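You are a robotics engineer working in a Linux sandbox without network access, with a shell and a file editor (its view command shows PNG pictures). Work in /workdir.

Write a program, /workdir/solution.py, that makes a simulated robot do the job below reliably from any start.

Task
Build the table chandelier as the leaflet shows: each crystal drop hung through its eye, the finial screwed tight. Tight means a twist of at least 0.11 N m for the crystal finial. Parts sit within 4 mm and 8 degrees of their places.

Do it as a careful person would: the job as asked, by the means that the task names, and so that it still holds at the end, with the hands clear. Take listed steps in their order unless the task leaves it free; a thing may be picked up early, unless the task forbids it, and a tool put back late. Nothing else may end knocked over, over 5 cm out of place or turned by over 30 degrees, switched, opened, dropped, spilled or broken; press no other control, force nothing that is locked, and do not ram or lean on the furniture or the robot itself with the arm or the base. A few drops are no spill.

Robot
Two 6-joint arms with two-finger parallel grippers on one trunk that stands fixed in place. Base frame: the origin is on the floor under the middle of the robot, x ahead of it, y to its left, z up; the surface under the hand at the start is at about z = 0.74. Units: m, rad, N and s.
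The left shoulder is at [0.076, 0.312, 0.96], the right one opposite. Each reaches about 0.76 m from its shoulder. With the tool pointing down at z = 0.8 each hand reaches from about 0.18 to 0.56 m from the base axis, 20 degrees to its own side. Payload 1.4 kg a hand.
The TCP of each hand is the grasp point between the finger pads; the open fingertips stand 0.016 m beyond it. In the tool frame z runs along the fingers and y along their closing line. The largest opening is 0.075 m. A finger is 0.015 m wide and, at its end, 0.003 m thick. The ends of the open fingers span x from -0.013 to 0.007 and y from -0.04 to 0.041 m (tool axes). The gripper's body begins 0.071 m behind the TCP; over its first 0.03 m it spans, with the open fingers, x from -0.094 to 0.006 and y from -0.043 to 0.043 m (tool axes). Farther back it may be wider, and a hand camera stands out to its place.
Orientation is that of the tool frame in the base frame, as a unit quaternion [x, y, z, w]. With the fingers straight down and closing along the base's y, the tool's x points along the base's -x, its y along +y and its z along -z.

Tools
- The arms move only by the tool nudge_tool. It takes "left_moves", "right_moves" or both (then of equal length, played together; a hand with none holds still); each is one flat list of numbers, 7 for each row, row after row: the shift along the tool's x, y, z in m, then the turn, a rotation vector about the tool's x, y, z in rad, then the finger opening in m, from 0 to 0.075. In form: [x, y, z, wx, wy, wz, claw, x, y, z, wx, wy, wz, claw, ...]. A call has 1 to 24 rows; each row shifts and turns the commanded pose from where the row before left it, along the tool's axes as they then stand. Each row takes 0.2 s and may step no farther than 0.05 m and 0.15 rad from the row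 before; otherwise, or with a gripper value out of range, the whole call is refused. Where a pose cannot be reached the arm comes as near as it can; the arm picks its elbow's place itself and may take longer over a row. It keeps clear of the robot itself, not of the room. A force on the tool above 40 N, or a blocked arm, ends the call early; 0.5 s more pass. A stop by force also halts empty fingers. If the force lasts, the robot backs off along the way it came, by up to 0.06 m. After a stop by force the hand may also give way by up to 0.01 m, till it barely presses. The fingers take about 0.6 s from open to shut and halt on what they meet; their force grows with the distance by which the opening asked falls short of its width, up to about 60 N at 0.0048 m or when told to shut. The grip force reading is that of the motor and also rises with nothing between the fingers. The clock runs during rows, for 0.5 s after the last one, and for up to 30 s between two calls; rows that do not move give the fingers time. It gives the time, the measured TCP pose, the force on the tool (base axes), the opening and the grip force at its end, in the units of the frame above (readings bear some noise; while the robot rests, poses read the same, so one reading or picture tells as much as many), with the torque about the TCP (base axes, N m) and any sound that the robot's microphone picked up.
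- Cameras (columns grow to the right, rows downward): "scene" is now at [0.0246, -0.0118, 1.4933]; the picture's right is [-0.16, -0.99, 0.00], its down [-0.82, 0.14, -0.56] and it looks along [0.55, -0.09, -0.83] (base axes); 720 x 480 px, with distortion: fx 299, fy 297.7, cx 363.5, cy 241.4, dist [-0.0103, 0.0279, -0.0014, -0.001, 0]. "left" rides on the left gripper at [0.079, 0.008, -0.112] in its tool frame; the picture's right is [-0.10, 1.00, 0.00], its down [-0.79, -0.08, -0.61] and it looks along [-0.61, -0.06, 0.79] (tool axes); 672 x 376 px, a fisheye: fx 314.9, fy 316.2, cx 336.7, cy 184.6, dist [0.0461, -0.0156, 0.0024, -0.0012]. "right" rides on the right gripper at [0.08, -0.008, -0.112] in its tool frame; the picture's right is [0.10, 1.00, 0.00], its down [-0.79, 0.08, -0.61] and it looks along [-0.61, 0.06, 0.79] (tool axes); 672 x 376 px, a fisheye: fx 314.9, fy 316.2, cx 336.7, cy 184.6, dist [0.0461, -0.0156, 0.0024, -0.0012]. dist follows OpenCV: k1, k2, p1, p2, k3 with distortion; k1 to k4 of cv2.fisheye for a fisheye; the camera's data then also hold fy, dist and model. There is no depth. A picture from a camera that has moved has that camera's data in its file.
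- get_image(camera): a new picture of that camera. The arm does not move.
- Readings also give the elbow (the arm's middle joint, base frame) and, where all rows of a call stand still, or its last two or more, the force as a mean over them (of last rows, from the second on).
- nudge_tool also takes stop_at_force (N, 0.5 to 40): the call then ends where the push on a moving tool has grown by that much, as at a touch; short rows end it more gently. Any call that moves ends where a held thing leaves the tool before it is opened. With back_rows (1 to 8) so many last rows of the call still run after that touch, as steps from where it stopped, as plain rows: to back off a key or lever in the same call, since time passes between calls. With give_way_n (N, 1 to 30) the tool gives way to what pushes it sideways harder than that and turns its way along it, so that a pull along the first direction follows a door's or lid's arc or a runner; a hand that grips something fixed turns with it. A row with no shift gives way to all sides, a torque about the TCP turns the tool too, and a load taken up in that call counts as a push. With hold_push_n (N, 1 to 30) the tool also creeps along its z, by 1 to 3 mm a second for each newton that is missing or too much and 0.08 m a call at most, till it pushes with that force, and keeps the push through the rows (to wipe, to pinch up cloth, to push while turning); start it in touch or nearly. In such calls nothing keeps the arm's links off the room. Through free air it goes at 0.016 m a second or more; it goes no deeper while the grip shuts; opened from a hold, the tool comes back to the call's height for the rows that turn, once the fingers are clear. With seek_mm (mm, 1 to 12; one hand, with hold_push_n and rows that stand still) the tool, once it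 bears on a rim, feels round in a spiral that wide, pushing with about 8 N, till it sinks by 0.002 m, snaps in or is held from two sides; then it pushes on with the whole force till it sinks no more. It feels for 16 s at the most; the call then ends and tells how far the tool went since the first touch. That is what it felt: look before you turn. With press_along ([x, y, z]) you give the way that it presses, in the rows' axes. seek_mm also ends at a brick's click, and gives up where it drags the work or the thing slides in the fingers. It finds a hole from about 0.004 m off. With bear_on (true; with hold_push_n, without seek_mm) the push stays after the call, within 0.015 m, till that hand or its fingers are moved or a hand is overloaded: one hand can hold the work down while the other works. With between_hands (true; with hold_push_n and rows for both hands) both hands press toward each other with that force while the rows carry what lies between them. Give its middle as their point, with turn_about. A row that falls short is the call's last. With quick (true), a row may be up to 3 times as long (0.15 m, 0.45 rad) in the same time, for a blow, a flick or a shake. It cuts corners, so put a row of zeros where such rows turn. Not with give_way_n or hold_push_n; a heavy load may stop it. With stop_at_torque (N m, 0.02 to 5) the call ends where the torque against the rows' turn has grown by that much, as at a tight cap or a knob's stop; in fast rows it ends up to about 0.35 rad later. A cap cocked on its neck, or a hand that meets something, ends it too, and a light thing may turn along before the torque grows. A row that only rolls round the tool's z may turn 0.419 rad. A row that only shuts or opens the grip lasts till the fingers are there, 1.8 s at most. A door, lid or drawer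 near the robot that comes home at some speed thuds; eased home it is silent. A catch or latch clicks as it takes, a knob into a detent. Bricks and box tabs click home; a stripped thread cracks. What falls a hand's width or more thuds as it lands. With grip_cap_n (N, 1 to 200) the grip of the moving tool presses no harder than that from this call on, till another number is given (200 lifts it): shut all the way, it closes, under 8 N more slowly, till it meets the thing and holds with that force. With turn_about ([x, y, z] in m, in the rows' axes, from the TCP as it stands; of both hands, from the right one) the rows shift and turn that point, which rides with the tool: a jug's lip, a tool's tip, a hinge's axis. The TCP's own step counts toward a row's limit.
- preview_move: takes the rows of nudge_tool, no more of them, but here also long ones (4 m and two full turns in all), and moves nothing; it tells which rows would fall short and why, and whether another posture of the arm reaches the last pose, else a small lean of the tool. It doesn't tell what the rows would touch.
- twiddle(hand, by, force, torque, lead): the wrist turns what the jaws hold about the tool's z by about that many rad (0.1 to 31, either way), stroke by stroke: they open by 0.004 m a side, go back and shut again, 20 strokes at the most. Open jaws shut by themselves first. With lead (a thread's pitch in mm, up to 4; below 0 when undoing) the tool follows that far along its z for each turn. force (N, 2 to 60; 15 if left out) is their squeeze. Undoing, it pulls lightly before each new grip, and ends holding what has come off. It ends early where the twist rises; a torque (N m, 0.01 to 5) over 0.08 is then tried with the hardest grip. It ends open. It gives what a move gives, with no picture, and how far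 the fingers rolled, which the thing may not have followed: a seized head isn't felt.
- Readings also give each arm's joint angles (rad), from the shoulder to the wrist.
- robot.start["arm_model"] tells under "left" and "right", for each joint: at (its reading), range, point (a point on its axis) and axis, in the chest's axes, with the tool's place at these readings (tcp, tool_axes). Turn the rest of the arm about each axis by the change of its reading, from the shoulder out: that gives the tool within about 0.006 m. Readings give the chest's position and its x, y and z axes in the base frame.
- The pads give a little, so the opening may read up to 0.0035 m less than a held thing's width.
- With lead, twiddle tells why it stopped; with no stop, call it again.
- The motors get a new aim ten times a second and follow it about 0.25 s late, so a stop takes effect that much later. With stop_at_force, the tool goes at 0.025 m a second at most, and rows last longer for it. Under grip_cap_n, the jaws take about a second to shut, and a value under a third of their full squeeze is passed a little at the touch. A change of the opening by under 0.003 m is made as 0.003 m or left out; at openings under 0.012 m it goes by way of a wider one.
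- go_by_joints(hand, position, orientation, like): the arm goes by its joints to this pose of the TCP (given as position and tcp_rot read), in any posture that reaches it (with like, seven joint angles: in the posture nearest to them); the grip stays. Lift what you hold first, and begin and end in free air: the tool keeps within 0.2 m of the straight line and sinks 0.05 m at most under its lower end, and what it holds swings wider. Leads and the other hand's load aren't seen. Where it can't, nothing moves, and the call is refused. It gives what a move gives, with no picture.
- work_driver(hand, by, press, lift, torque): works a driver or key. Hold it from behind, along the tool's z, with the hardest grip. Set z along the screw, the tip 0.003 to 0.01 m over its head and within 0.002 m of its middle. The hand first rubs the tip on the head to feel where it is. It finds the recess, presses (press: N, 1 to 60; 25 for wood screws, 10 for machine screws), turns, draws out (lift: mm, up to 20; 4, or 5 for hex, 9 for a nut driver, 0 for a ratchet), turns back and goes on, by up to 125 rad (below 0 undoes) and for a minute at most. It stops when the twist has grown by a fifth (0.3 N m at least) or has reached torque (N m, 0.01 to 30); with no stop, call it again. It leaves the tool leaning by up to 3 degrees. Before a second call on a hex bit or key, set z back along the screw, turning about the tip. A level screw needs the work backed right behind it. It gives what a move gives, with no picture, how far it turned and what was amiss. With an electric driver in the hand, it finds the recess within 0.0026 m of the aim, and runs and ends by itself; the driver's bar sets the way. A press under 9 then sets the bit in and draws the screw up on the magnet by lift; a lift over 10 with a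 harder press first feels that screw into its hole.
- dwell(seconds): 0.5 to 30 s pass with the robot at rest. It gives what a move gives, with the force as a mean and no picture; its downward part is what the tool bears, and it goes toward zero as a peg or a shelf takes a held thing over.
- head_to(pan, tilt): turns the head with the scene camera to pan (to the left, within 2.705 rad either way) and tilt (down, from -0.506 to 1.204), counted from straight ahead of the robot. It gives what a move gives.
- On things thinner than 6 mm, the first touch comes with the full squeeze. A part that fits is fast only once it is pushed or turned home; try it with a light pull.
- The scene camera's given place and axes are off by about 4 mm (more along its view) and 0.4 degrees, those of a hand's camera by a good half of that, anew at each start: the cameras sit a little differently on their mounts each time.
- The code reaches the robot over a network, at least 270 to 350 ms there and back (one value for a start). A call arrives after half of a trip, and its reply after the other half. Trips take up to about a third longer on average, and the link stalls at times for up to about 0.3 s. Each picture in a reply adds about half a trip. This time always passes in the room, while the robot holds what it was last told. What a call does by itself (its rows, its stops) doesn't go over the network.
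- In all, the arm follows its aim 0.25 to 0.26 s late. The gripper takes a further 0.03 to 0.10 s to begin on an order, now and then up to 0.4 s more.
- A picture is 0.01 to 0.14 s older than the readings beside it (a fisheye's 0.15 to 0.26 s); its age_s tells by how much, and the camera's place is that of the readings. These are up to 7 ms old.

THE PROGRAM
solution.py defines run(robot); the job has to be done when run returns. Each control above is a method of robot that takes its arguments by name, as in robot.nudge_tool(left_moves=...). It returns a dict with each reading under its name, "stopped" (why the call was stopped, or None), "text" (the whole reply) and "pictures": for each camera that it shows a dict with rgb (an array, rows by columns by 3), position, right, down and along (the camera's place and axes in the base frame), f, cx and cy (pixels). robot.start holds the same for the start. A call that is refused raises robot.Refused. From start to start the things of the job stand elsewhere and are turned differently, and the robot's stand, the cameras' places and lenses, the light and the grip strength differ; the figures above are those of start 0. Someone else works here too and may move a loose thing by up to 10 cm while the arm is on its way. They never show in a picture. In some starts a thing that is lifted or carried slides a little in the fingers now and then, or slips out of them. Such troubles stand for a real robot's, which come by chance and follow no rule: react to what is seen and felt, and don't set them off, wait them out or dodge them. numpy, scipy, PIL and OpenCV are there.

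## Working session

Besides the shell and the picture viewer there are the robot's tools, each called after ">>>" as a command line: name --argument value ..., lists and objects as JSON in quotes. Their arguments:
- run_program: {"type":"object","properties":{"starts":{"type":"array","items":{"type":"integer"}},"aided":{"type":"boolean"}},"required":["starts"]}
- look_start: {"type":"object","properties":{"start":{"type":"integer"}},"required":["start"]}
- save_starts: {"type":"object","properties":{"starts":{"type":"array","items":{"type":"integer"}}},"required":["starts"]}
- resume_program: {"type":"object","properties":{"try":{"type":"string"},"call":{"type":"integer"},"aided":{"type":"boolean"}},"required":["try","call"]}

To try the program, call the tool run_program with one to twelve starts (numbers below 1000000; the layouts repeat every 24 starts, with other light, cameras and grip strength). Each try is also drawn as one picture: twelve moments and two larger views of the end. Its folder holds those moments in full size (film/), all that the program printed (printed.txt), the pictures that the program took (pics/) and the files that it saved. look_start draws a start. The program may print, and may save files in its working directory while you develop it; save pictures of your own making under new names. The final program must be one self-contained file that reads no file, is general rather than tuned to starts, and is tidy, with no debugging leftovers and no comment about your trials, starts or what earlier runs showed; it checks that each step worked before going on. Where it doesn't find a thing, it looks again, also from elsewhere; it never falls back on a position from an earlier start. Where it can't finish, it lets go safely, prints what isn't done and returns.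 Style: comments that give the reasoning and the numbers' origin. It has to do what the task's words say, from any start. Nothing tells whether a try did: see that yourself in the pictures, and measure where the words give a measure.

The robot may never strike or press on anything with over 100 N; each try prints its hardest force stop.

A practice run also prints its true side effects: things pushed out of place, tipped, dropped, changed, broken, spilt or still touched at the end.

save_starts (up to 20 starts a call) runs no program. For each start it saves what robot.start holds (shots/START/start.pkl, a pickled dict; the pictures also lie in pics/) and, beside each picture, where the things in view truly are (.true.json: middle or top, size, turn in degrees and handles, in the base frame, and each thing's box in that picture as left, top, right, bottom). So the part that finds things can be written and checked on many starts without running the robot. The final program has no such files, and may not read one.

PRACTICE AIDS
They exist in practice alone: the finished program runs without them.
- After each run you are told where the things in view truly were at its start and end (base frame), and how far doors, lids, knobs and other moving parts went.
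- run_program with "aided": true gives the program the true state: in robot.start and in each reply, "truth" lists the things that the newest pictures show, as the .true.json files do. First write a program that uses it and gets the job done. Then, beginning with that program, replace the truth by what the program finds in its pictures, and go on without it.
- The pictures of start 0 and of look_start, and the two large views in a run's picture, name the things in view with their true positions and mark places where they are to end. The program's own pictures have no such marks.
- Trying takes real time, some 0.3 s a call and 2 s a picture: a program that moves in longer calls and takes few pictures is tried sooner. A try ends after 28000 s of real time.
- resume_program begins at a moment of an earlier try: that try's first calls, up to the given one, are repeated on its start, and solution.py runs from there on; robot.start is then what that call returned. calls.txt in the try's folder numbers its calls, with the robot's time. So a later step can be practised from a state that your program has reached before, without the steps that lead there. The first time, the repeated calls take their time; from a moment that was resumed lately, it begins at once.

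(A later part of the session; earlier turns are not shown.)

```bash
cd /workdir; ls; wc -l src/*.py dev/*.py; cat src/10_geometry.py
```

```text
__pycache__
dev
pics
runs
shots
solution.py
src
start0
view
   163 src/10_geometry.py
   164 src/20_shapes.py
   274 src/30_vision.py
   180 src/40_belief.py
   185 src/50_hand.py
   216 src/60_workshop.py
   131 src/70_job.py
    68 dev/base.py
    74 dev/c1.py
    44 dev/c2.py
    22 dev/c3.py
    14 dev/crop.py
    65 dev/debug.py
    43 dev/dims.py
    21 dev/e1.py
    31 dev/e2.py
    35 dev/e3.py
    60 dev/e4.py
    34 dev/exlib.py
    33 dev/fit.py
    51 dev/k1.py
    14 dev/k10.py
    16 dev/k11.py
    14 dev/k12.py
    17 dev/k13.py
    10 dev/k14.py
    15 dev/k15.py
    16 dev/k2.py
     8 dev/k3.py
    58 dev/k4.py
    14 dev/k5.py
     5 dev/k6.py
    38 dev/k7.py
    42 dev/k8.py
    38 dev/k9.py
    35 dev/lib.py
    23 dev/mont.py
    18 dev/t1.py
    13 dev/tile.py
    11 dev/x1.py
    25 dev/x2.py
  2338 total
from itertools import product

import cv2
import numpy as np
from scipy.spatial import ConvexHull
from scipy.spatial.transform import Rotation

MM = 0.001
DEG = np.pi / 180
X, Y, Z = np.eye(3)


# ---------------------------------------------------------------------------
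# Geometry. A pose is a 4 x 4 matrix; a small change of pose is six numbers,
# the shift and then the turn about the pose's own origin, in the base's axes.
# ---------------------------------------------------------------------------

def norm(v):
    return np.linalg.norm(v, axis=-1)


def unit(v):
    v = np.asarray(v, float)
    return v / np.maximum(norm(v), 1e-12)[..., None]


def turn(vector):
    return cv2.Rodrigues(np.array(vector, float))[0]


def turn_of(R):
    return Rotation.from_matrix(R).as_rotvec()


def turn_between(a, b):
    """The shortest turn that takes the direction a to the direction b."""
    axis = np.cross(a, b)
    return turn(unit(axis) * np.arctan2(norm(axis), np.dot(a, b)))


def pose(place=(0, 0, 0), R=np.eye(3)):
    T = np.eye(4)
    T[:3, :3], T[:3, 3] = R, place
    return T


def standing(place, yaw=0.0):
    return pose(place, turn(yaw * Z))


def inverse(T):
    return pose(-T[:3, :3].T @ T[:3, 3], T[:3, :3].T)


def carry(T, points):
    return np.asarray(points) @ T[:3, :3].T + T[:3, 3]


def shifted(T, by):
    return pose(T[:3, 3] + by, T[:3, :3])


def changed(T, change):
    return pose(T[:3, 3] + change[:3], turn(change[3:]) @ T[:3, :3])


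def change_between(start, end):
    return np.r_[end[:3, 3] - start[:3, 3], turn_of(end[:3, :3] @ start[:3, :3].T)]


def yaw_of(T):
    return np.arctan2(T[1, 0] - T[0, 1], T[0, 0] + T[1, 1])


def tilt_of(T):
    return np.arccos(np.clip(T[2, 2], -1, 1))


def wrap(angle, period=2 * np.pi):
    return (angle + period / 2) % period - period / 2


def radial(angles):
    angles = np.asarray(angles, float)
    return np.stack([np.cos(angles), np.sin(angles), 0 * angles], -1)


FINGERS_DOWN = np.diag([-1.0, 1.0, -1.0])


def attitude(yaw, pitch):
    """Tool axes with the camera looking toward `yaw` and the fingers leaning
    forward from straight down by `pitch`; the closing line stays level."""
    return turn(yaw * Z) @ turn(-pitch * Y) @ FINGERS_DOWN


def heading_of(T):
    """The yaw and pitch of a tool pose, as `attitude` takes them."""
    yaw = np.arctan2(-T[0, 1], T[1, 1])
    return yaw, np.arctan2(T[:3, 2] @ radial(yaw), -T[2, 2])


class Linkage:
    """One arm's kinematics in closed form: a turn about the vertical, three
    parallel pitch joints, and a yaw and a roll joint that meet in the wrist.
    A link is a complex number, height + i * reach, at zero joint readings."""

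    JOINTS = [0, 1, 3, 4, 5, 6]     # the third of the seven readings is no joint

    def __init__(self, model, chest):
        self.mirrored = model["axis"][0][2] < 0
        at = self.angles(model["at"])
        points = np.array(model["point"])[self.JOINTS] + chest
        roll_axis = unit(model["axis"][6])
        wrist = points[5] + roll_axis * ((points[4] - points[5]) @ roll_axis)
        self.limits = np.sort([self.angles(end) for end in np.transpose(model["range"])], axis=0).T
        self.base = np.r_[points[0, :2], points[1, 2]]
        spans = np.diff([self.base, *points[1:4], wrist], axis=0)
        pitches = np.r_[0, np.cumsum(at[1:4])]
        self.links = (spans[:, 2] + 1j * (spans @ radial(at[0]))) * np.exp(-1j * pitches)
        self.tcp = np.array(model["tool_axes"]) @ (model["tcp"] + chest - wrist)

    def angles(self, readings):
        """The left arm counts three of its joints the other way round."""
        q = np.array(readings, float)[self.JOINTS]
        return np.array([-q[0], *q[1:4], np.pi - q[4], -q[5]]) if self.mirrored else q

    def forward(self, q):
        """The tool's pose, and a point on and the direction of each joint's axis."""
        ends = np.cumsum(self.links * np.exp(1j * np.r_[0, np.cumsum(q[1:4])]))
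        ends = self.base + np.outer(ends.imag, radial(q[0])) + np.outer(ends.real, Z)
        pitched = turn(q[0] * Z) @ turn((q[1:4].sum() - np.pi) * Y)
        R = pitched @ turn((np.pi / 2 - q[4]) * X) @ turn(-q[5] * Z) @ FINGERS_DOWN
        axes = np.array([Z, *[pitched[:, 1]] * 3, -pitched[:, 0], R[:, 2]])
        return pose(ends[3] + R @ self.tcp, R), np.vstack([self.base, ends, ends[3]]), axes

    def solve(self, T):
        """Joint angles for a tool pose (elbow up), and how much room they leave,
        in rad, to the joints' limits and to a stretched arm; below 0 if none."""
        wrist = T[:3, 3] - T[:3, :3] @ self.tcp - self.base
        swing = np.arctan2(wrist[1], wrist[0])
        R = turn(-swing * Z) @ T[:3, :3] @ FINGERS_DOWN
        pitch = np.pi + np.arctan2(R[0, 2], R[2, 2])
        offset, upper, fore, last = self.links
        span = wrist[2] + 1j * np.hypot(*wrist[:2]) - offset - last * np.exp(1j * pitch)
        cosine = (abs(span) ** 2 - abs(upper) ** 2 - abs(fore) ** 2) / (2 * abs(upper * fore))
        bend = np.arccos(np.clip(cosine, -1, 1))
        elbow = bend - np.angle(fore / upper)
        shoulder = np.angle(span / (upper + fore * np.exp(1j * elbow)))
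        q = np.array([swing, shoulder, elbow, pitch - shoulder - elbow,
                      np.pi / 2 + np.arcsin(np.clip(R[1, 2], -1, 1)), -np.arctan2(R[1, 0], R[1, 1])])
        stretch = bend - 0.3 - max(cosine - 1, 0)
        return q, min(stretch, (q - self.limits[:, 0]).min(), (self.limits[:, 1] - q).min())

    def weight_torques(self, q):
        """The arm's weight about each joint in N m, from masses usual for an arm
        of this size. Only its course matters: its effect is calibrated."""
        T, points, axes = self.forward(q)
        places = np.array([points[1:3].mean(0), points[2:4].mean(0), points[4], carry(T, [-0.04, 0, -0.08])])
        weights = 9.81 * np.array([1.3, 1.0, 0.75, 0.6])
        carried = np.arange(6)[:, None] <= [1, 2, 3, 5]
        levers = np.einsum("jk,jmk->jm", np.cross(axes, Z), places - points[:, None])
        return (levers * carried) @ weights
```

```bash
cd /workdir; cat src/50_hand.py; cat dev/x2.py
```

```text
# ---------------------------------------------------------------------------
# Moving an arm. Its joints are soft and stick, so each is led by as much as its
# friction holds it back, and the readings at the end of each move teach how
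# much that is.
# ---------------------------------------------------------------------------

class Trouble(Exception):
    """A step did not go as planned."""


def surface(parts, spacing):
    """Points all over these parts, about `spacing` apart, their corners included."""
    corners, found = [], []
    for part in parts:
        points = carry(part.at, part.points)
        (corners if len(points) <= 8 else found).append(points)
        for a, b, c in points[ConvexHull(points).simplices]:
            steps = np.linspace(0, 1, int(2 * max(norm(b - a), norm(c - a)) / spacing) + 2)
            u, v = (w[np.add.outer(steps, steps) < 1.0001] for w in np.meshgrid(steps, steps))
            found.append(a + np.outer(u, b - a) + np.outer(v, c - a))
    found = np.vstack(found)
    return np.vstack([*corners, found[np.unique(np.floor(found / spacing), axis=0, return_index=True)[1]]])


def eased(path, lengths, per_row):
    """Rows along a path of joint angles, starting and ending slowly, at most `per_row` of its length each."""
    along = np.r_[0, np.cumsum(lengths)]
    times = np.linspace(0, 1, max(2, int(np.ceil(1.5 * along[-1] / per_row))) + 1)
    return np.transpose([np.interp(along[-1] * times ** 2 * (3 - 2 * times), along, joint) for joint in path.T])


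class Load:
    """What a hand holds: a thing and its riders, its pose in the tool's frame, and the opening that it takes."""

    def __init__(self, things, parts, grip, width):
        self.things, self.thing, self.parts, self.grip, self.width = things, things[0], parts, grip, width
        self.points = surface(parts, 6 * MM)


class Hand(ArmModel):
    OPEN = 0.075
    ROWS = 24               # at most, in one call
    LAG = np.array([0, 0, 0, 0.85, 0.85, 0.85])     # rows by which the wrist's joints trail the others
    FINGER_POINTS = surface(gripper_parts(0, 1)[-3:], 6 * MM)
    BODY_POINTS = surface(gripper_parts(0, 1)[:2] + CAMERA_PARTS, 12 * MM)

    def __init__(self, name, robot, belief):
        super().__init__(name, robot.start, belief)
        self.robot, self.load = robot, None
        self.reply = robot.start
        self.command = self.read_pose()
        self.claw = self.OPEN
        # In rad: a joint moves once its command is `friction` away from where it stands plus `bias`.
        self.friction = np.array([5, 18, 14, 8, 8, 10]) * 1e-3
        self.bias = np.array([0, -3, -2, 0, 0, 0]) * 1e-3

    @property
    def opening(self):
        return self.reply[self.name + "_gripper_width"]

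    @property
    def true_q(self):
        return self.q + self.errors(self.q, self.last_way)

    def read_pose(self):
        return pose(self.reply[self.name + "_position"], Rotation.from_quat(self.reply[self.name + "_tcp_rot"]).as_matrix())

    def read(self, reply, by_way_of=()):
        """Take in a reply. The readings planned on the way tell which way each joint last went."""
        self.reply = reply
        q = self.linkage.angles(reply[self.name + "_joint angles"])
        for k, planned in enumerate(by_way_of):
            self.moved_to(planned + (q - by_way_of[-1]) * k / len(by_way_of))
        self.moved_to(q)

    def anchor(self):
        """Rows are steps from the commanded pose, which no reading tells. Where it
        is in doubt, it is set anew to where the hand stands."""
        self.command = self.read_pose()
        self.read(self.robot.go_by_joints(hand=self.name, position=self.command[:3, 3].tolist(),
                                          orientation=Rotation.from_matrix(self.command[:3, :3]).as_quat().tolist(),
                                          like=self.reply[self.name + "_joint angles"]))

    def send(self, commands, by_way_of=(), **options):
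        """Command these poses, one a row."""
        rows = []
        for T in commands:
            step = inverse(self.command) @ T
            count = int(max(norm(step[:3, 3]) / 0.048, norm(turn_of(step[:3, :3])) / 0.145)) + 1
            before, change = self.command, change_between(self.command, T)
            for k in range(1, count + 1):
                after = changed(before, change * k / count)
                step, self.command = inverse(self.command) @ after, after
                rows.append([*step[:3, 3], *turn_of(step[:3, :3]), self.claw])
        for first in range(0, len(rows), self.ROWS):
            moves = np.ravel(rows[first:first + self.ROWS]).tolist()
            reply = self.robot.nudge_tool(**{self.name + "_moves": moves}, **options)
            if reply["stopped"]:
                self.read(reply)
                self.anchor()
                raise Trouble(f"the {self.name} arm was stopped: {reply['stopped']}")
        self.read(reply, by_way_of)

    def follow(self, path, learn=True):
        """Go through these true joint angles, one a row, the first being the present ones."""
        path = np.vstack([path, path[-1], path[-1]])
        lash, way, readings, commands = self.last_way, np.zeros(6), [], []
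        idle = np.ptp(path, axis=0) < self.STEP
        for before, q, after in zip(np.vstack([path[0], path]), path, path[1:]):
            # The slack is taken up a row ahead, and a joint that stops stays led the way it went.
            step = np.where(idle, 0, after - q)
            way = np.where(np.abs(step) > 5e-5, np.sign(step), way)
            lash = np.where(way == 0, lash, way)
            readings.append(np.where(idle, self.q, q - self.errors(q, lash)))
            commands.append(readings[-1] + self.bias + self.friction * way + self.LAG * (after - before) / 2)
        # The last row lets up, so that nothing creeps on while a picture is taken.
        commands += [commands[-1], readings[-1] + self.bias]
        self.send([self.linkage.forward(q)[0] for q in commands], readings)
        short = readings[-1] - self.q
        if learn:
            short = np.clip(short, -0.02, 0.02) * np.abs(way)
            self.bias += 0.6 * short
            self.friction = np.clip(self.friction + 0.25 * short * way, 0.002, 0.03)

    def lengths(self, path):
        """Of a path's steps, as the way of the tool plus 0.2 m for each rad that it turns."""
        poses = [self.linkage.forward(q)[0] for q in path]
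        changes = np.array([change_between(a, b) for a, b in zip(poses, poses[1:])])
        return np.hypot(norm(changes[:, :3]), 0.2 * norm(changes[:, 3:])) + 1e-9

    def run(self, path, speed, learn=True):
        """Along a dense path of true joint angles, at up to `speed` m a second."""
        lengths = self.lengths(path)
        # A way too long for one call is gone in pieces that each start and end slowly.
        pieces = int(1.5 * lengths.sum() / (0.2 * speed) / (self.ROWS - 6)) + 1
        ends = np.searchsorted(np.cumsum(lengths), np.arange(1, pieces) * lengths.sum() / pieces) + 1
        for first, last in zip([0, *ends], [*ends, len(lengths)]):
            self.follow(eased(path[first:last + 1], lengths[first:last], 0.2 * speed), learn)

    def line(self, start, end):
        """True joint angles along the straight way between two tool poses, or None if out of reach."""
        change = change_between(start, end)
        count = int(max(norm(change[:3]) / (8 * MM), norm(change[3:]) / 0.05)) + 2
        solved = [self.solve(changed(start, change * share)) for share in np.linspace(0, 1, count)]
        if min(room for _, room in solved[1:]) > 0.02:
            return np.array([q for q, _ in solved])

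    def slide(self, T, speed=0.06, learn=True):
        """Go straight to a true pose."""
        path = self.line(self.tool, T)
        if path is None:
            raise Trouble(f"a pose is out of the {self.name} arm's reach")
        self.run(path, speed, learn)

    def off(self, T):
        """How far the tool is from a pose: its shift, and the turn as a shift 40 mm away."""
        change = change_between(self.tool, T)
        return np.hypot(norm(change[:3]), 0.04 * norm(change[3:]))

    def settle(self, T, within=0.8 * MM, tries=4):
        for _ in range(tries):
            if self.off(T) > within:
                self.slide(T)

    def set_claw(self, opening, force=None):
        self.claw = opening
        self.send([self.command] * (3 if force else 1), **({"grip_cap_n": force} if force else {}))

    def hull(self, opening, with_load=True):
        """Points on the gripper and its load in the tool's frame, and how much room each needs beyond the rest."""
        finger = self.FINGER_POINTS + opening / 2 * Y
        points = [finger, finger * [1, -1, 1], self.BODY_POINTS * [1, self.side, 1]]
        if self.load and with_load:
            points.append(carry(self.load.grip, self.load.points))
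        extra = [np.clip(-0.08 * some[:, 2] - 1 * MM, 0, 8 * MM) * (k < 3) for k, some in enumerate(points)]
        return np.vstack(points), np.concatenate(extra)

    def links(self):
        """The whole arm as an obstacle to the other one: parts in the base frame."""
        T, points, _ = self.frames()
        parts = [part.moved(T) for part in gripper_parts(self.opening, self.side) + CAMERA_PARTS]
        return parts + [block("dark", mm(-45, 45), mm(-45, 45), (-0.03, norm(b - a) + 0.03), pose(a, turn_between(Z, b - a)))
                        for a, b in zip(points[1:4], points[2:5])]
def experiment(robot):
    j=Job(robot); H=(j.left,j.right); rng=np.random.default_rng(int(robot.start['left_position'][0]*1e4)); D=[]
    for h in H: h.anchor()
    def go(Q,dwell=0):
        k={}
        for h,qs in zip(H,Q):
            rows=[]
            for q in qs:
                T=h.linkage.forward(q)[0]; s=inverse(h.command)@T; h.command=T; rows+=[*s[:3,3],*turn_of(s[:3,:3]),0.075]
            k[h.name+'_moves']=[float(x) for x in rows]
        r=robot.nudge_tool(**k); D.append((np.array(Q),r))
        if dwell: D.append((None,robot.dwell(seconds=dwell)))
    cur=[h.linkage.solve(h.command)[0] for h in H]
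    for x,y,z,yaw,pitch in ((0.36,0.36,1.0,0,20),(0.46,0.3,1.02,30,45),(0.33,0.3,0.97,-50,30),(0.3,0.42,0.95,40,0),(0.5,0.42,1.03,0,50)):
        base=[h.linkage.solve(pose((x,y*h.side,z),attitude(yaw*DEG*h.side,pitch*DEG)))[0] for h in H]
        s=np.linspace(0,1,22)[1:,None]; s=s*s*(3-2*s)
        go([c+(b-c)*s for c,b in zip(cur,base)],1.0); cur=base
        for i in range(26):
            n=rng.choice([1,2,3,5,8]); s=np.linspace(0,1,n+1)[1:,None]
            if i%2: s=s*s*(3-2*s)
            if i%3==0: new=[b+rng.uniform(-1,1,6)*[40,30,30,60,60,80]*1e-3*min(1,0.25+n/5) for b in base]
            else: new=[c+rng.normal(0,1,6)*[8,16,14,12,12,12]*1e-3 for c in cur]
            new=[c+np.clip(w-c,-0.03*n,0.03*n) for c,w in zip(cur,new)]
            go([c+(w-c)*s for c,w in zip(cur,new)],0.8 if i%2==0 else 0); cur=new
    pickle.dump((D,robot.start['arm_model'],robot.start['chest position']),open('ident.pkl','wb'))
```

```bash
cd /workdir; cat src/20_shapes.py src/30_vision.py
```

```text
# ---------------------------------------------------------------------------
# The things, each made of convex parts. The sizes are those of the kit and the
# gripper, measured in pictures; lists of sizes are in millimetres.
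# ---------------------------------------------------------------------------

TABLE = 0.74
MAT_TOP = TABLE + 10 * MM

COLLAR_TOP = 92.5 * MM      # of the foot: the large star rests here
STEM_SIDE = 9.7 * MM
STEM_SHOULDER = 172 * MM    # where the square stem begins to taper to its thread
THREAD_START, STEM_TOP, THREAD_RADIUS = 178 * MM, 188.2 * MM, 3.4 * MM
HUB_HEIGHT, HUB_RADIUS = 18 * MM, 12.7 * MM
EYE_TOP, EYE_RADIUS, EYE_HOLE = 3.7 * MM, 10.3 * MM, 5.5 * MM
SPACER_HEIGHT, SPACER_RADIUS = 50 * MM, 14.5 * MM
BEAD_RADIUS = 8.7 * MM
BEAD_RISE = 11 * MM         # a drop's bead has its middle this high above what it hangs in
DROP_REACH = {"pink": 62.5 * MM, "clear": 78.5 * MM, "purple": 46 * MM}     # bead's middle to tip
FINIAL_RADIUS = 13 * MM
SLEEVE_RADIUS, SLEEVE_END = 7.5 * MM, 23 * MM       # the end as counted from the ball's middle
RACK_ROWS = {"purple": -75 * MM, "pink": 0.0, "clear": 75 * MM}
RACK_HOLES = np.array([-66, -22, 22, 66]) * MM
LEAFLET_LEAN = 32 * DEG
RACK_TIPS = 20 * MM         # the drops' tips hang this high above the table


class Part:
    """A convex piece. `stuff` tells how its outline shows in a picture, `form`
    which simple solid stands in for it when clearances are reckoned, and
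    `trust` how exactly its size is known (0: it only hides other parts)."""

    def __init__(self, stuff, form, points, at=np.eye(4), trust=1.0, hole=0.0):
        self.stuff, self.form, self.at, self.trust, self.hole = stuff, form, at, trust, hole
        self.points = np.array(points, float)
        low, high = self.points.min(0), self.points.max(0)
        self.middle, self.half = (low + high) / 2, (high - low) / 2

    def moved(self, T):
        return Part(self.stuff, self.form, self.points, T @ self.at, self.trust, self.hole)

    def distance(self, points):
        """From points, given in the thing's frame, to this part."""
        local = np.abs(carry(inverse(self.at), points) - self.middle)
        if self.form == "ball":
            return norm(local) - self.half[2]
        if self.form == "round":
            beyond = np.c_[norm(local[:, :2]), local[:, 2]] - self.half[1:]
        else:
            beyond = local - self.half
        return norm(np.maximum(beyond, 0)) + np.minimum(beyond.max(1), 0)


def lathe(stuff, profile, place=(0, 0, 0), sides=32, form="round", **more):
    """A round part from its (radius, height) pairs in metres."""
    ring = radial(np.arange(sides) * 2 * np.pi / sides)
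    return Part(stuff, form, np.vstack([r * ring + z * Z for r, z in profile]), pose(place), **more)


def ball(stuff, radius, place=(0, 0, 0), **more):
    profile = [(radius * np.sin(a), radius * np.cos(a)) for a in np.linspace(0, np.pi, 17)]
    return lathe(stuff, profile, place, form="ball", **more)


def block(stuff, xs, ys, zs, at=np.eye(4), **more):
    return Part(stuff, "box", [(x, y, z) for x in xs for y in ys for z in zs], at, **more)


def mm(*values):
    return np.array(values, float) * MM


def foot_parts(yaw_known=True):
    side = np.array([-STEM_SIDE, STEM_SIDE]) / 2
    parts = [lathe("gold", mm((59.7, 0), (59.7, 5), (57, 8)), sides=64, trust=0.5),
             lathe("white", mm((56, 8), (56, 11)), trust=0),
             lathe("gold", mm((51, 9), (26, 15), (11.2, 23.5)), trust=0),
             lathe("gold", mm((11.2, 23.5), (7.5, 37.3))),
             lathe("gold", mm((7.5, 37.3), (13.2, 52.8), (7.6, 67.8))),
             lathe("gold", mm((7.6, 67.8), (7.5, 81.6))),
             lathe("gold", [mm(7.5, 81.6), mm(13.5, 88.6), (13.7 * MM, COLLAR_TOP)]),
             lathe("gold", [(STEM_SIDE / 2, STEM_SHOULDER), (THREAD_RADIUS, THREAD_START)], trust=0),
             lathe("gold", [(THREAD_RADIUS, THREAD_START), (THREAD_RADIUS, STEM_TOP)])]
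    joints = np.linspace(COLLAR_TOP, STEM_SHOULDER, 5)      # in lengths, so that they sort by depth
    return parts + [block("gold", side, side, zs, trust=float(yaw_known)) for zs in zip(joints, joints[1:])]


def star_parts(eyes):
    parts = [lathe("gold", [(HUB_RADIUS, 0), (HUB_RADIUS, HUB_HEIGHT)])]
    for eye in eyes:
        parts.append(lathe("gold", [(EYE_RADIUS, 0), (EYE_RADIUS, EYE_TOP)], eye, hole=EYE_HOLE))
        parts.append(block("gold", (HUB_RADIUS, norm(eye) - EYE_RADIUS), mm(-2.5, 2.5), mm(0, 7),
                           standing((0, 0, 0), np.arctan2(eye[1], eye[0])), trust=0))
    return parts


def drop_parts(colour, with_prism=False):
    """A drop about the middle of its bead. Its glass shows too faintly to be
    followed among other things, so it counts only when the drop is by itself."""
    reach = DROP_REACH[colour]
    return [ball({"clear": "white"}.get(colour, colour), BEAD_RADIUS),
            lathe("gold", [(8.8 * MM, -BEAD_RISE), (8.8 * MM, 2.5 * MM - BEAD_RISE)], trust=0),
            lathe("glass", [(4.5 * MM, -BEAD_RISE - 2 * MM), (5.5 * MM, 13 * MM - reach), (0, -reach)],
                  trust=float(with_prism))]


def rack_place(colour, hole):
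    return np.array([RACK_ROWS[colour], RACK_HOLES[hole], RACK_TIPS + DROP_REACH[colour]])


def rack_parts():
    parts = [block("wood", mm(-100, 100), mm(-100, 100), mm(0, 10), trust=0.3)]
    for colour, x in RACK_ROWS.items():
        top, xs = rack_place(colour, 0)[2] - BEAD_RISE, x + mm(-11, 11)
        parts.append(block("wood", xs, mm(-100, 100), (top - 6 * MM, top), trust=0.3))
        parts += [block("wood", xs, ys, (10 * MM, top - 6 * MM), trust=0.3) for ys in mm((-100, -92), (92, 100))]
    return parts


def mat_parts():
    return [block("dark", mm(-130, 130), mm(-100, 100), (0, MAT_TOP - TABLE))]


def leaflet_parts():
    """An A3 sheet that leans back from its lower edge."""
    return [block("white", mm(0, 2), mm(-210, 210), mm(0, 297), pose(R=turn(LEAFLET_LEAN * Y)))]


def spacer_parts():
    return [lathe("glass", [(10 * MM, 0), (SPACER_RADIUS, 12 * MM), (SPACER_RADIUS, 38 * MM), (10 * MM, SPACER_HEIGHT)])]


def finial_parts():
    """About the middle of its ball."""
    return [ball("glass", FINIAL_RADIUS),
            lathe("steel", [(SLEEVE_RADIUS, -SLEEVE_END), (SLEEVE_RADIUS, -11 * MM)])]


# A finger is a wedge, straight on the camera's side (x = 7) and slanted on the far
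# side. Each row: z, the far edge's x, and how far the inner and the outer face lie
# beyond the opening.
FINGER = mm((15.1, -5.5, 0.14, 2.6), (-11.5, -27.7, 0.8, 7.3), (-48.7, -63.2, 3.75, 22.8), (-71, -94, 4, 24))


def gripper_parts(opening, side):
    """In the tool's frame; the left gripper (side 1) is the right one mirrored."""
    parts = [block("dark", mm(-94, 8), mm(-46, 46), mm(-92, -71), trust=0),
             block("dark", mm(-78, -10), mm(-34, 34), mm(-200, -92), trust=0),
             block("dark", mm(-25, 10), side * (opening / 2 + mm(24, -35)), mm(-78, -64), trust=0)]
    for sign in (-1, 1):
        for k in range(3):
            corners = [(x, sign * (opening / 2 + y), z) for z, far, *ys in FINGER[k:k + 2] for x in (far, 7 * MM) for y in ys]
            parts.append(Part("dark", "box", corners, trust=float(k < 2)))
    return parts


CAMERA_PARTS = [block("dark", mm(64, 106), mm(-22, 22), mm(-142, -99), trust=0),
                block("dark", mm(-10, 70), mm(-12, 12), mm(-136, -112), trust=0)]

QUARTERS = radial(np.arange(4) * np.pi / 2)
EYES = {"pink": 54 * MM * QUARTERS @ turn(45 * DEG * Z).T,      # in their star's frame, whose
        "clear": 76 * MM * QUARTERS,                            # axes are those of its square hole
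        "purple": 38 * MM * QUARTERS}


# ---------------------------------------------------------------------------
# Seeing: a thing's outline is drawn from its parts, looked for in the picture
# over a grid of poses, and then fitted to the picture's edges.
# ---------------------------------------------------------------------------

# The colour measure that falls across the outline of each stuff, going outward.
# Outlines of other stuffs are sought as any edge of colour or brightness.
ANY, YELLOW, MAGENTA = range(3)
SHOWS_IN = {"gold": YELLOW, "wood": YELLOW, "pink": MAGENTA, "purple": MAGENTA}


def sample(image, pixels):
    """Interpolated values at an (n, m, 2) array of pixels; 0 outside the image."""
    return cv2.remap(image, pixels.astype(np.float32), None, cv2.INTER_LINEAR)


class Picture:
    def __init__(self, data, camera=None):
        self.focal = np.array([data["f"], data["fy"]])
        self.centre = np.array([data["cx"], data["cy"]])
        self.dist, self.fisheye = data["dist"], data["model"] == "fisheye"
        self.camera = camera if camera is not None else pose(
            data["position"], Rotation.from_matrix(np.c_[data["right"], data["down"], data["along"]]).as_matrix())
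        self.rgb = data["rgb"].astype(np.float32)
        red, green, blue = cv2.split(self.rgb)
        # Colour measures are taken relative to the brightness, so that shade and
        # gleam change them little; the 70 keeps dark places from counting too much.
        light = ((red + green + blue) / 3 + 70) * 0.75
        self.measures = {ANY: 0.6 * np.log(self.rgb + 25),
                         YELLOW: ((red + green) / 2 - blue) / light,
                         MAGENTA: 1.5 * ((red + blue) / 2 - green) / light}
        self.clear = np.zeros(red.shape, np.uint8)      # 1 where the gripper hides nothing
        self.clear[4:-4, 4:-4] = 1
        self.fields = {}

    @property
    def eye(self):
        return self.camera[:3, 3]

    def project(self, points):
        x, y, z = np.moveaxis((points - self.eye) @ self.camera[:3, :3], -1, 0)
        k = self.dist
        if self.fisheye:
            r = np.hypot(x, y) + 1e-9
            a = np.arctan2(r, z)
            s = a * a
            gain = a * (1 + s * (k[0] + s * (k[1] + s * (k[2] + s * k[3])))) / r
            x, y = x * gain, y * gain
        else:
            x, y = np.clip([x, y] / np.maximum(z, 1e-3), -2, 2)
            s = x * x + y * y
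            gain = 1 + s * (k[0] + s * (k[1] + s * k[4]))
            x, y = (x * gain + 2 * k[2] * x * y + k[3] * (s + 2 * x * x),
                    y * gain + 2 * k[3] * x * y + k[2] * (s + 2 * y * y))
        return np.stack([x, y], -1) * self.focal + self.centre

    def across(self, points, outward):
        """Pixels of outline points, the outward direction there, and pixels per metre along it."""
        pixels = self.project(points)
        step = (self.project(points + 1e-4 * outward) - pixels) / 1e-4
        return pixels, unit(step), norm(step)

    def look_up(self, image, pixels):
        column, row = np.moveaxis(np.rint(pixels).astype(np.intp), -1, 0)
        return image[np.clip(row, 0, image.shape[0] - 1), np.clip(column, 0, image.shape[1] - 1)]

    def hide(self, parts, T, margin=3):
        cover = np.zeros_like(self.clear)
        for part in parts:
            paint(cover, [self.project(silhouette(part, T, self)[0])], 1)
        self.clear[cv2.dilate(cover, np.ones((2 * margin + 1,) * 2, np.uint8)) > 0] = 0

    def field(self, measure, blur):
        """The edges' directions as complex numbers of size up to 1, so that a faint
        edge counts nearly as much as a strong one. Edges that may go either way
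        have their angle doubled: clutter then adds up to nothing for them too."""
        if (measure, blur) not in self.fields:
            smooth = cv2.GaussianBlur(self.measures[measure], (0, 0), max(0.7, 0.6 * blur))
            slope = -(cv2.Sobel(smooth, -1, 1, 0) + 1j * cv2.Sobel(smooth, -1, 0, 1)) / 8
            if measure == ANY:
                field = (slope ** 2).sum(2) / ((np.abs(slope) ** 2).sum(2) + (0.02 / blur) ** 2)
            else:
                field = slope / np.hypot(np.abs(slope), 0.08 / blur)
            field = field * self.clear
            self.fields[measure, blur] = cv2.GaussianBlur(field.real, (0, 0), 0.4 * blur) \
                + 1j * cv2.GaussianBlur(field.imag, (0, 0), 0.4 * blur)
        return self.fields[measure, blur]


def paint(image, loops, value):
    cv2.fillPoly(image, [np.rint(8 * loop).astype(np.int32) for loop in loops if len(loop)], value, shift=3)


def silhouette(part, T, picture, spacing=3.0):
    """Points round a part's outline, `spacing` pixels apart, and the outward directions."""
    points = carry(T @ part.at, part.points) - picture.eye
    middle = points.mean(0)
    flat = points @ turn_between(Z, middle)
    hull = cv2.convexHull((flat[:, :2] / np.maximum(flat[:, 2:], 1e-3)).astype(np.float32), returnPoints=False).ravel()
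    loop = points[np.r_[hull, hull[0]]]
    along = np.r_[0, np.cumsum(norm(np.diff(unit(loop), axis=0)))]
    count = max(8, int(along[-1] * picture.focal[0] / spacing))
    where = np.interp((np.arange(count) + 0.5) * along[-1] / count, along, np.arange(len(loop)))
    first = np.minimum(where.astype(int), len(hull) - 1)
    side = loop[first + 1] - loop[first]
    points = loop[first] + (where - first)[:, None] * side
    outward = unit(np.cross(points, side))
    return points + picture.eye, outward * -np.sign(outward @ middle)[:, None]


def opening_outline(part, T, picture, spacing=3.0):
    """The same for what is seen through a ring: the near half of its hole's upper
    edge and the far half of its lower edge, as far as neither hides the other."""
    T = T @ part.at
    eye, height = carry(inverse(T), picture.eye), 2 * part.half[2] - 0.7 * MM      # the hole is chamfered
    overlap = height * norm(eye[:2]) / max(eye[2], 1e-6) / (2 * part.hole)
    if overlap > 0.7:
        return np.empty((0, 3)), np.empty((0, 3))
    count = max(3, int(2 * np.arccos(overlap) * part.hole * picture.focal[0] / norm(eye) / spacing))
    arc = radial(np.arctan2(eye[1], eye[0]) + np.arccos(overlap) * np.linspace(-1, 1, count + 2)[1:-1])
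    points = np.vstack([part.hole * arc + height * Z, -part.hole * arc])
    inward = unit(np.cross(points - eye, np.cross(Z, points)))
    inward *= -np.sign(np.sum(inward[:, :2] * points[:, :2], 1))[:, None]
    return carry(T, points), inward @ T[:3, :3].T


class Outline:
    """The stretches of a thing's outline that should show in a picture, in the
    thing's frame. All parts, with those of `others` (pairs of parts and pose),
    are painted from far to near; a stretch counts where nothing covers it and
    what lies behind it is of another stuff."""

    def __init__(self, picture, parts, T, others=(), spacing=3.0):
        drawn = [(part, T, True) for part in parts]
        drawn += [(part, where, False) for more, where in others for part in more]
        # Along a ray, what is nearer the camera's height is nearer the camera.
        ways = np.array([carry(where @ part.at, part.middle) for part, where, _ in drawn]) - picture.eye
        drawn = [drawn[k] for k in np.argsort(-np.abs(ways[:, 2]) - 0.1 * norm(ways))]
        layers, stuffs, found = np.zeros(picture.clear.shape, np.int16), [""], []
        for part, where, own in drawn:
            loops = [silhouette(part, where, picture, spacing)]
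            if part.hole:
                loops.append(opening_outline(part, where, picture, spacing))
            if part.stuff != "glass" or own and part.trust:
                paint(layers, [picture.project(points) for points, _ in loops], len(stuffs))
            if own and part.trust:
                found += [np.c_[points, outward, np.tile([len(stuffs), SHOWS_IN.get(part.stuff, ANY), part.trust],
                                                         (len(points), 1))] for points, outward in loops]
            stuffs.append(part.stuff)
        found, stuffs = np.vstack(found), np.array(stuffs)
        layer = found[:, 6].astype(int)
        pixels, normals, _ = picture.across(found[:, :3], found[:, 3:6])
        inside, outside = (picture.look_up(layers, pixels + step * normals) for step in (-1.5, 2.0))
        found = found[(inside <= layer) & (outside <= layer) & ((stuffs[outside] != stuffs[layer]) | (outside == layer))]
        self.points, self.outward = carry(inverse(T), found[:, :3]), found[:, 3:6] @ T[:3, :3]
        self.measure, self.trust = found[:, 7].astype(int), found[:, 8]

    def at(self, T):
        return carry(T, self.points), self.outward @ T[:3, :3].T

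    def scores(self, picture, T, shifts, blur, most=120):
        """How well the picture's edges bear the outline out (1: fully) for each shift."""
        points, outward = self.at(T)
        chosen = np.unique(np.linspace(0, len(points) - 1, min(most, len(points))).astype(int))
        total = np.zeros(len(shifts))
        for measure in np.unique(self.measure[chosen]):
            some = chosen[self.measure[chosen] == measure]
            pixels, normals, _ = picture.across(points[some] + shifts[:, None], outward[some])
            direction = (normals[..., 0] - 1j * normals[..., 1]) ** (2 if measure == ANY else 1)
            total += (picture.look_up(picture.field(measure, blur), pixels) * direction).real.sum(1)
        return total / max(len(chosen), 1)

    def edges(self, picture, T, reach):
        """For each point: how many pixels outward the best edge within `reach` lies, its
        strength, how the point's pixel goes with a change of pose, and whether it's in view."""
        points, outward = self.at(T)
        pixels, normals, scale = picture.across(points, outward)
        steps = np.arange(-reach - 1.5, reach + 1.6, 0.5)
        lines = pixels[:, None] + steps[:, None] * normals[:, None]
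        falls = np.zeros((len(points), len(steps) - 4))
        for measure in np.unique(self.measure):
            values = sample(picture.measures[measure], lines[self.measure == measure])
            fall = values[:, :-4] - values[:, 4:]
            falls[self.measure == measure] = norm(fall) if measure == ANY else fall
        steps = steps[3:-3]
        before, here, after = falls[:, :-2], falls[:, 1:-1], falls[:, 2:]
        peaks = np.where((here >= before) & (here > after), here, 0)
        best = np.arange(len(points)), np.argmax(peaks * np.exp(-0.4 * (steps / reach) ** 2), 1)
        fine = 0.25 * (before - after)[best] / np.minimum((before - 2 * here + after)[best], -1e-6)
        offsets = steps[best[1]] + np.clip(fine, -0.25, 0.25)
        in_view = picture.look_up(picture.clear, pixels) > 0
        slopes = scale[:, None] * np.c_[outward, np.cross(points - T[:3, 3], outward)]
        return offsets, np.maximum(peaks[best], 0), slopes, in_view


class Fit:
    """The pose that best agrees with the picture's edges and with what was known
    before (`expected`, with covariance `doubt`), begun from `start`.
    `share` is the part of the outline in view that has an edge within a pixel."""

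    def __init__(self, picture, parts, expected, doubt, start=None, others=(), reaches=(4, 2.5, 1.5, 1.5)):
        self.pose, self.doubt = expected if start is None else start, doubt
        self.share = self.count = 0
        # A seventh unknown: blur makes all of an outline look up to half a pixel fatter or thinner.
        known = np.zeros((7, 7))
        known[:6, :6], known[6, 6] = np.linalg.inv(doubt), 1 / 0.4 ** 2
        for round_, reach in enumerate(reaches):
            if round_ < 2:
                self.outline = Outline(picture, parts, self.pose, others)
            if len(self.outline.points) < 6:
                return
            offsets, strength, slopes, in_view = self.outline.edges(picture, self.pose, reach)
            slopes = np.c_[slopes, np.ones(len(slopes))]
            sure = in_view * self.outline.trust * np.clip(strength / 0.15, 0, 1) ** 2
            # An edge is good to a third of a pixel; neighbours err alike, so that all
            # together count as no more than some thirty independent ones.
            sure = sure / 0.33 ** 2 / max(3, sure.sum() / 30)
            off = np.r_[change_between(expected, self.pose), 0]
            change = np.zeros(7)
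            for width in np.geomspace(reach, 0.35 * reach, 4):
                weights = sure / (1 + ((offsets - slopes @ change) / width) ** 2) ** 2
                normal = known + slopes.T @ (weights[:, None] * slopes)
                change = np.linalg.solve(normal, slopes.T @ (weights * offsets) - known @ off)
            self.pose, self.doubt = changed(self.pose, change[:6]), np.linalg.inv(normal)[:6, :6]
        agreed = in_view & (strength > 0.05) & (np.abs(offsets - slopes @ change) < 1)
        self.count, self.share = agreed.sum(), agreed.sum() / max(in_view.sum(), 1)


def grid(reach, step):
    """Level shifts, `step` apart, within `reach` (one number, or one for x and one for y)."""
    xs, ys = (step * np.arange(-int(r / step), int(r / step) + 1) for r in np.broadcast_to(reach, 2))
    return np.stack(np.meshgrid(xs, ys, [0.0]), -1).reshape(-1, 3)


def search(picture, parts, poses, shifts, step, keep=1, apart=0.02):
    """The best of all `poses` moved by all `shifts` (which lie `step` apart), as a list
    of up to `keep` pairs of score and pose, no two nearer than `apart`."""
    blur = max(1.0, round(1.4 * step * picture.focal[0] / norm(poses[0][:3, 3] - picture.eye)) / 2)
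    scores = np.array([Outline(picture, parts, T).scores(picture, T, shifts, blur) for T in poses])
    which, scores, best = scores.argmax(0), scores.max(0), []
    while len(best) < keep and scores.max() > 0:
        k = scores.argmax()
        best.append((scores[k], shifted(poses[which[k]], shifts[k])))
        scores[norm(shifts - shifts[k]) < apart] = 0
    return best


def locate(picture, parts, expected, doubt, others=()):
    """Fit a thing that is known roughly. Where the doubt spans more pixels than
    a fit pulls in, it is first searched for across the view, at several
    distances and turns, and the best three finds are fitted."""
    way = expected[:3, 3] - picture.eye
    axes = turn_between(Z, way)
    sideways, upways, depth = np.sqrt(np.diag(axes.T @ doubt[:3, :3] @ axes))
    step = 2.5 * norm(way) / picture.focal[0]
    size = max(norm(carry(part.at, part.middle)[:2]) for part in parts)
    swing = np.sqrt(doubt[5, 5]) * size
    if max(sideways, upways, swing) < step / 2:
        return Fit(picture, parts, expected, doubt, others=others)
    depths = grid([min(1.5 * depth, 0.03), 0], 0.05 * norm(way))[:, 0]
    yaws = grid([2.5 * swing, 0], 1.5 * step)[:, 0] / max(size, step)
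    shifts = grid(np.minimum(3.5 * np.array([sideways, upways]), 0.06), step) @ axes.T
    finds = [find for d in depths for yaw in yaws for find in
             search(picture, parts, [changed(expected, np.r_[d * unit(way), yaw * Z])], shifts, step)]
    finds = sorted(finds, key=lambda find: -find[0])[:3] or [(0, expected)]
    return max((Fit(picture, parts, expected, doubt, start, others, (6, 4, 2.5, 1.5, 1.5)) for _, start in finds),
               key=lambda fit: fit.count * fit.share)


def spread(shift, turn_):
    """A covariance from the standard deviations of a shift (mm) and a turn (degrees)."""
    return np.diag(np.r_[np.broadcast_to(shift, 3) * MM, np.broadcast_to(turn_, 3) * DEG] ** 2)
```

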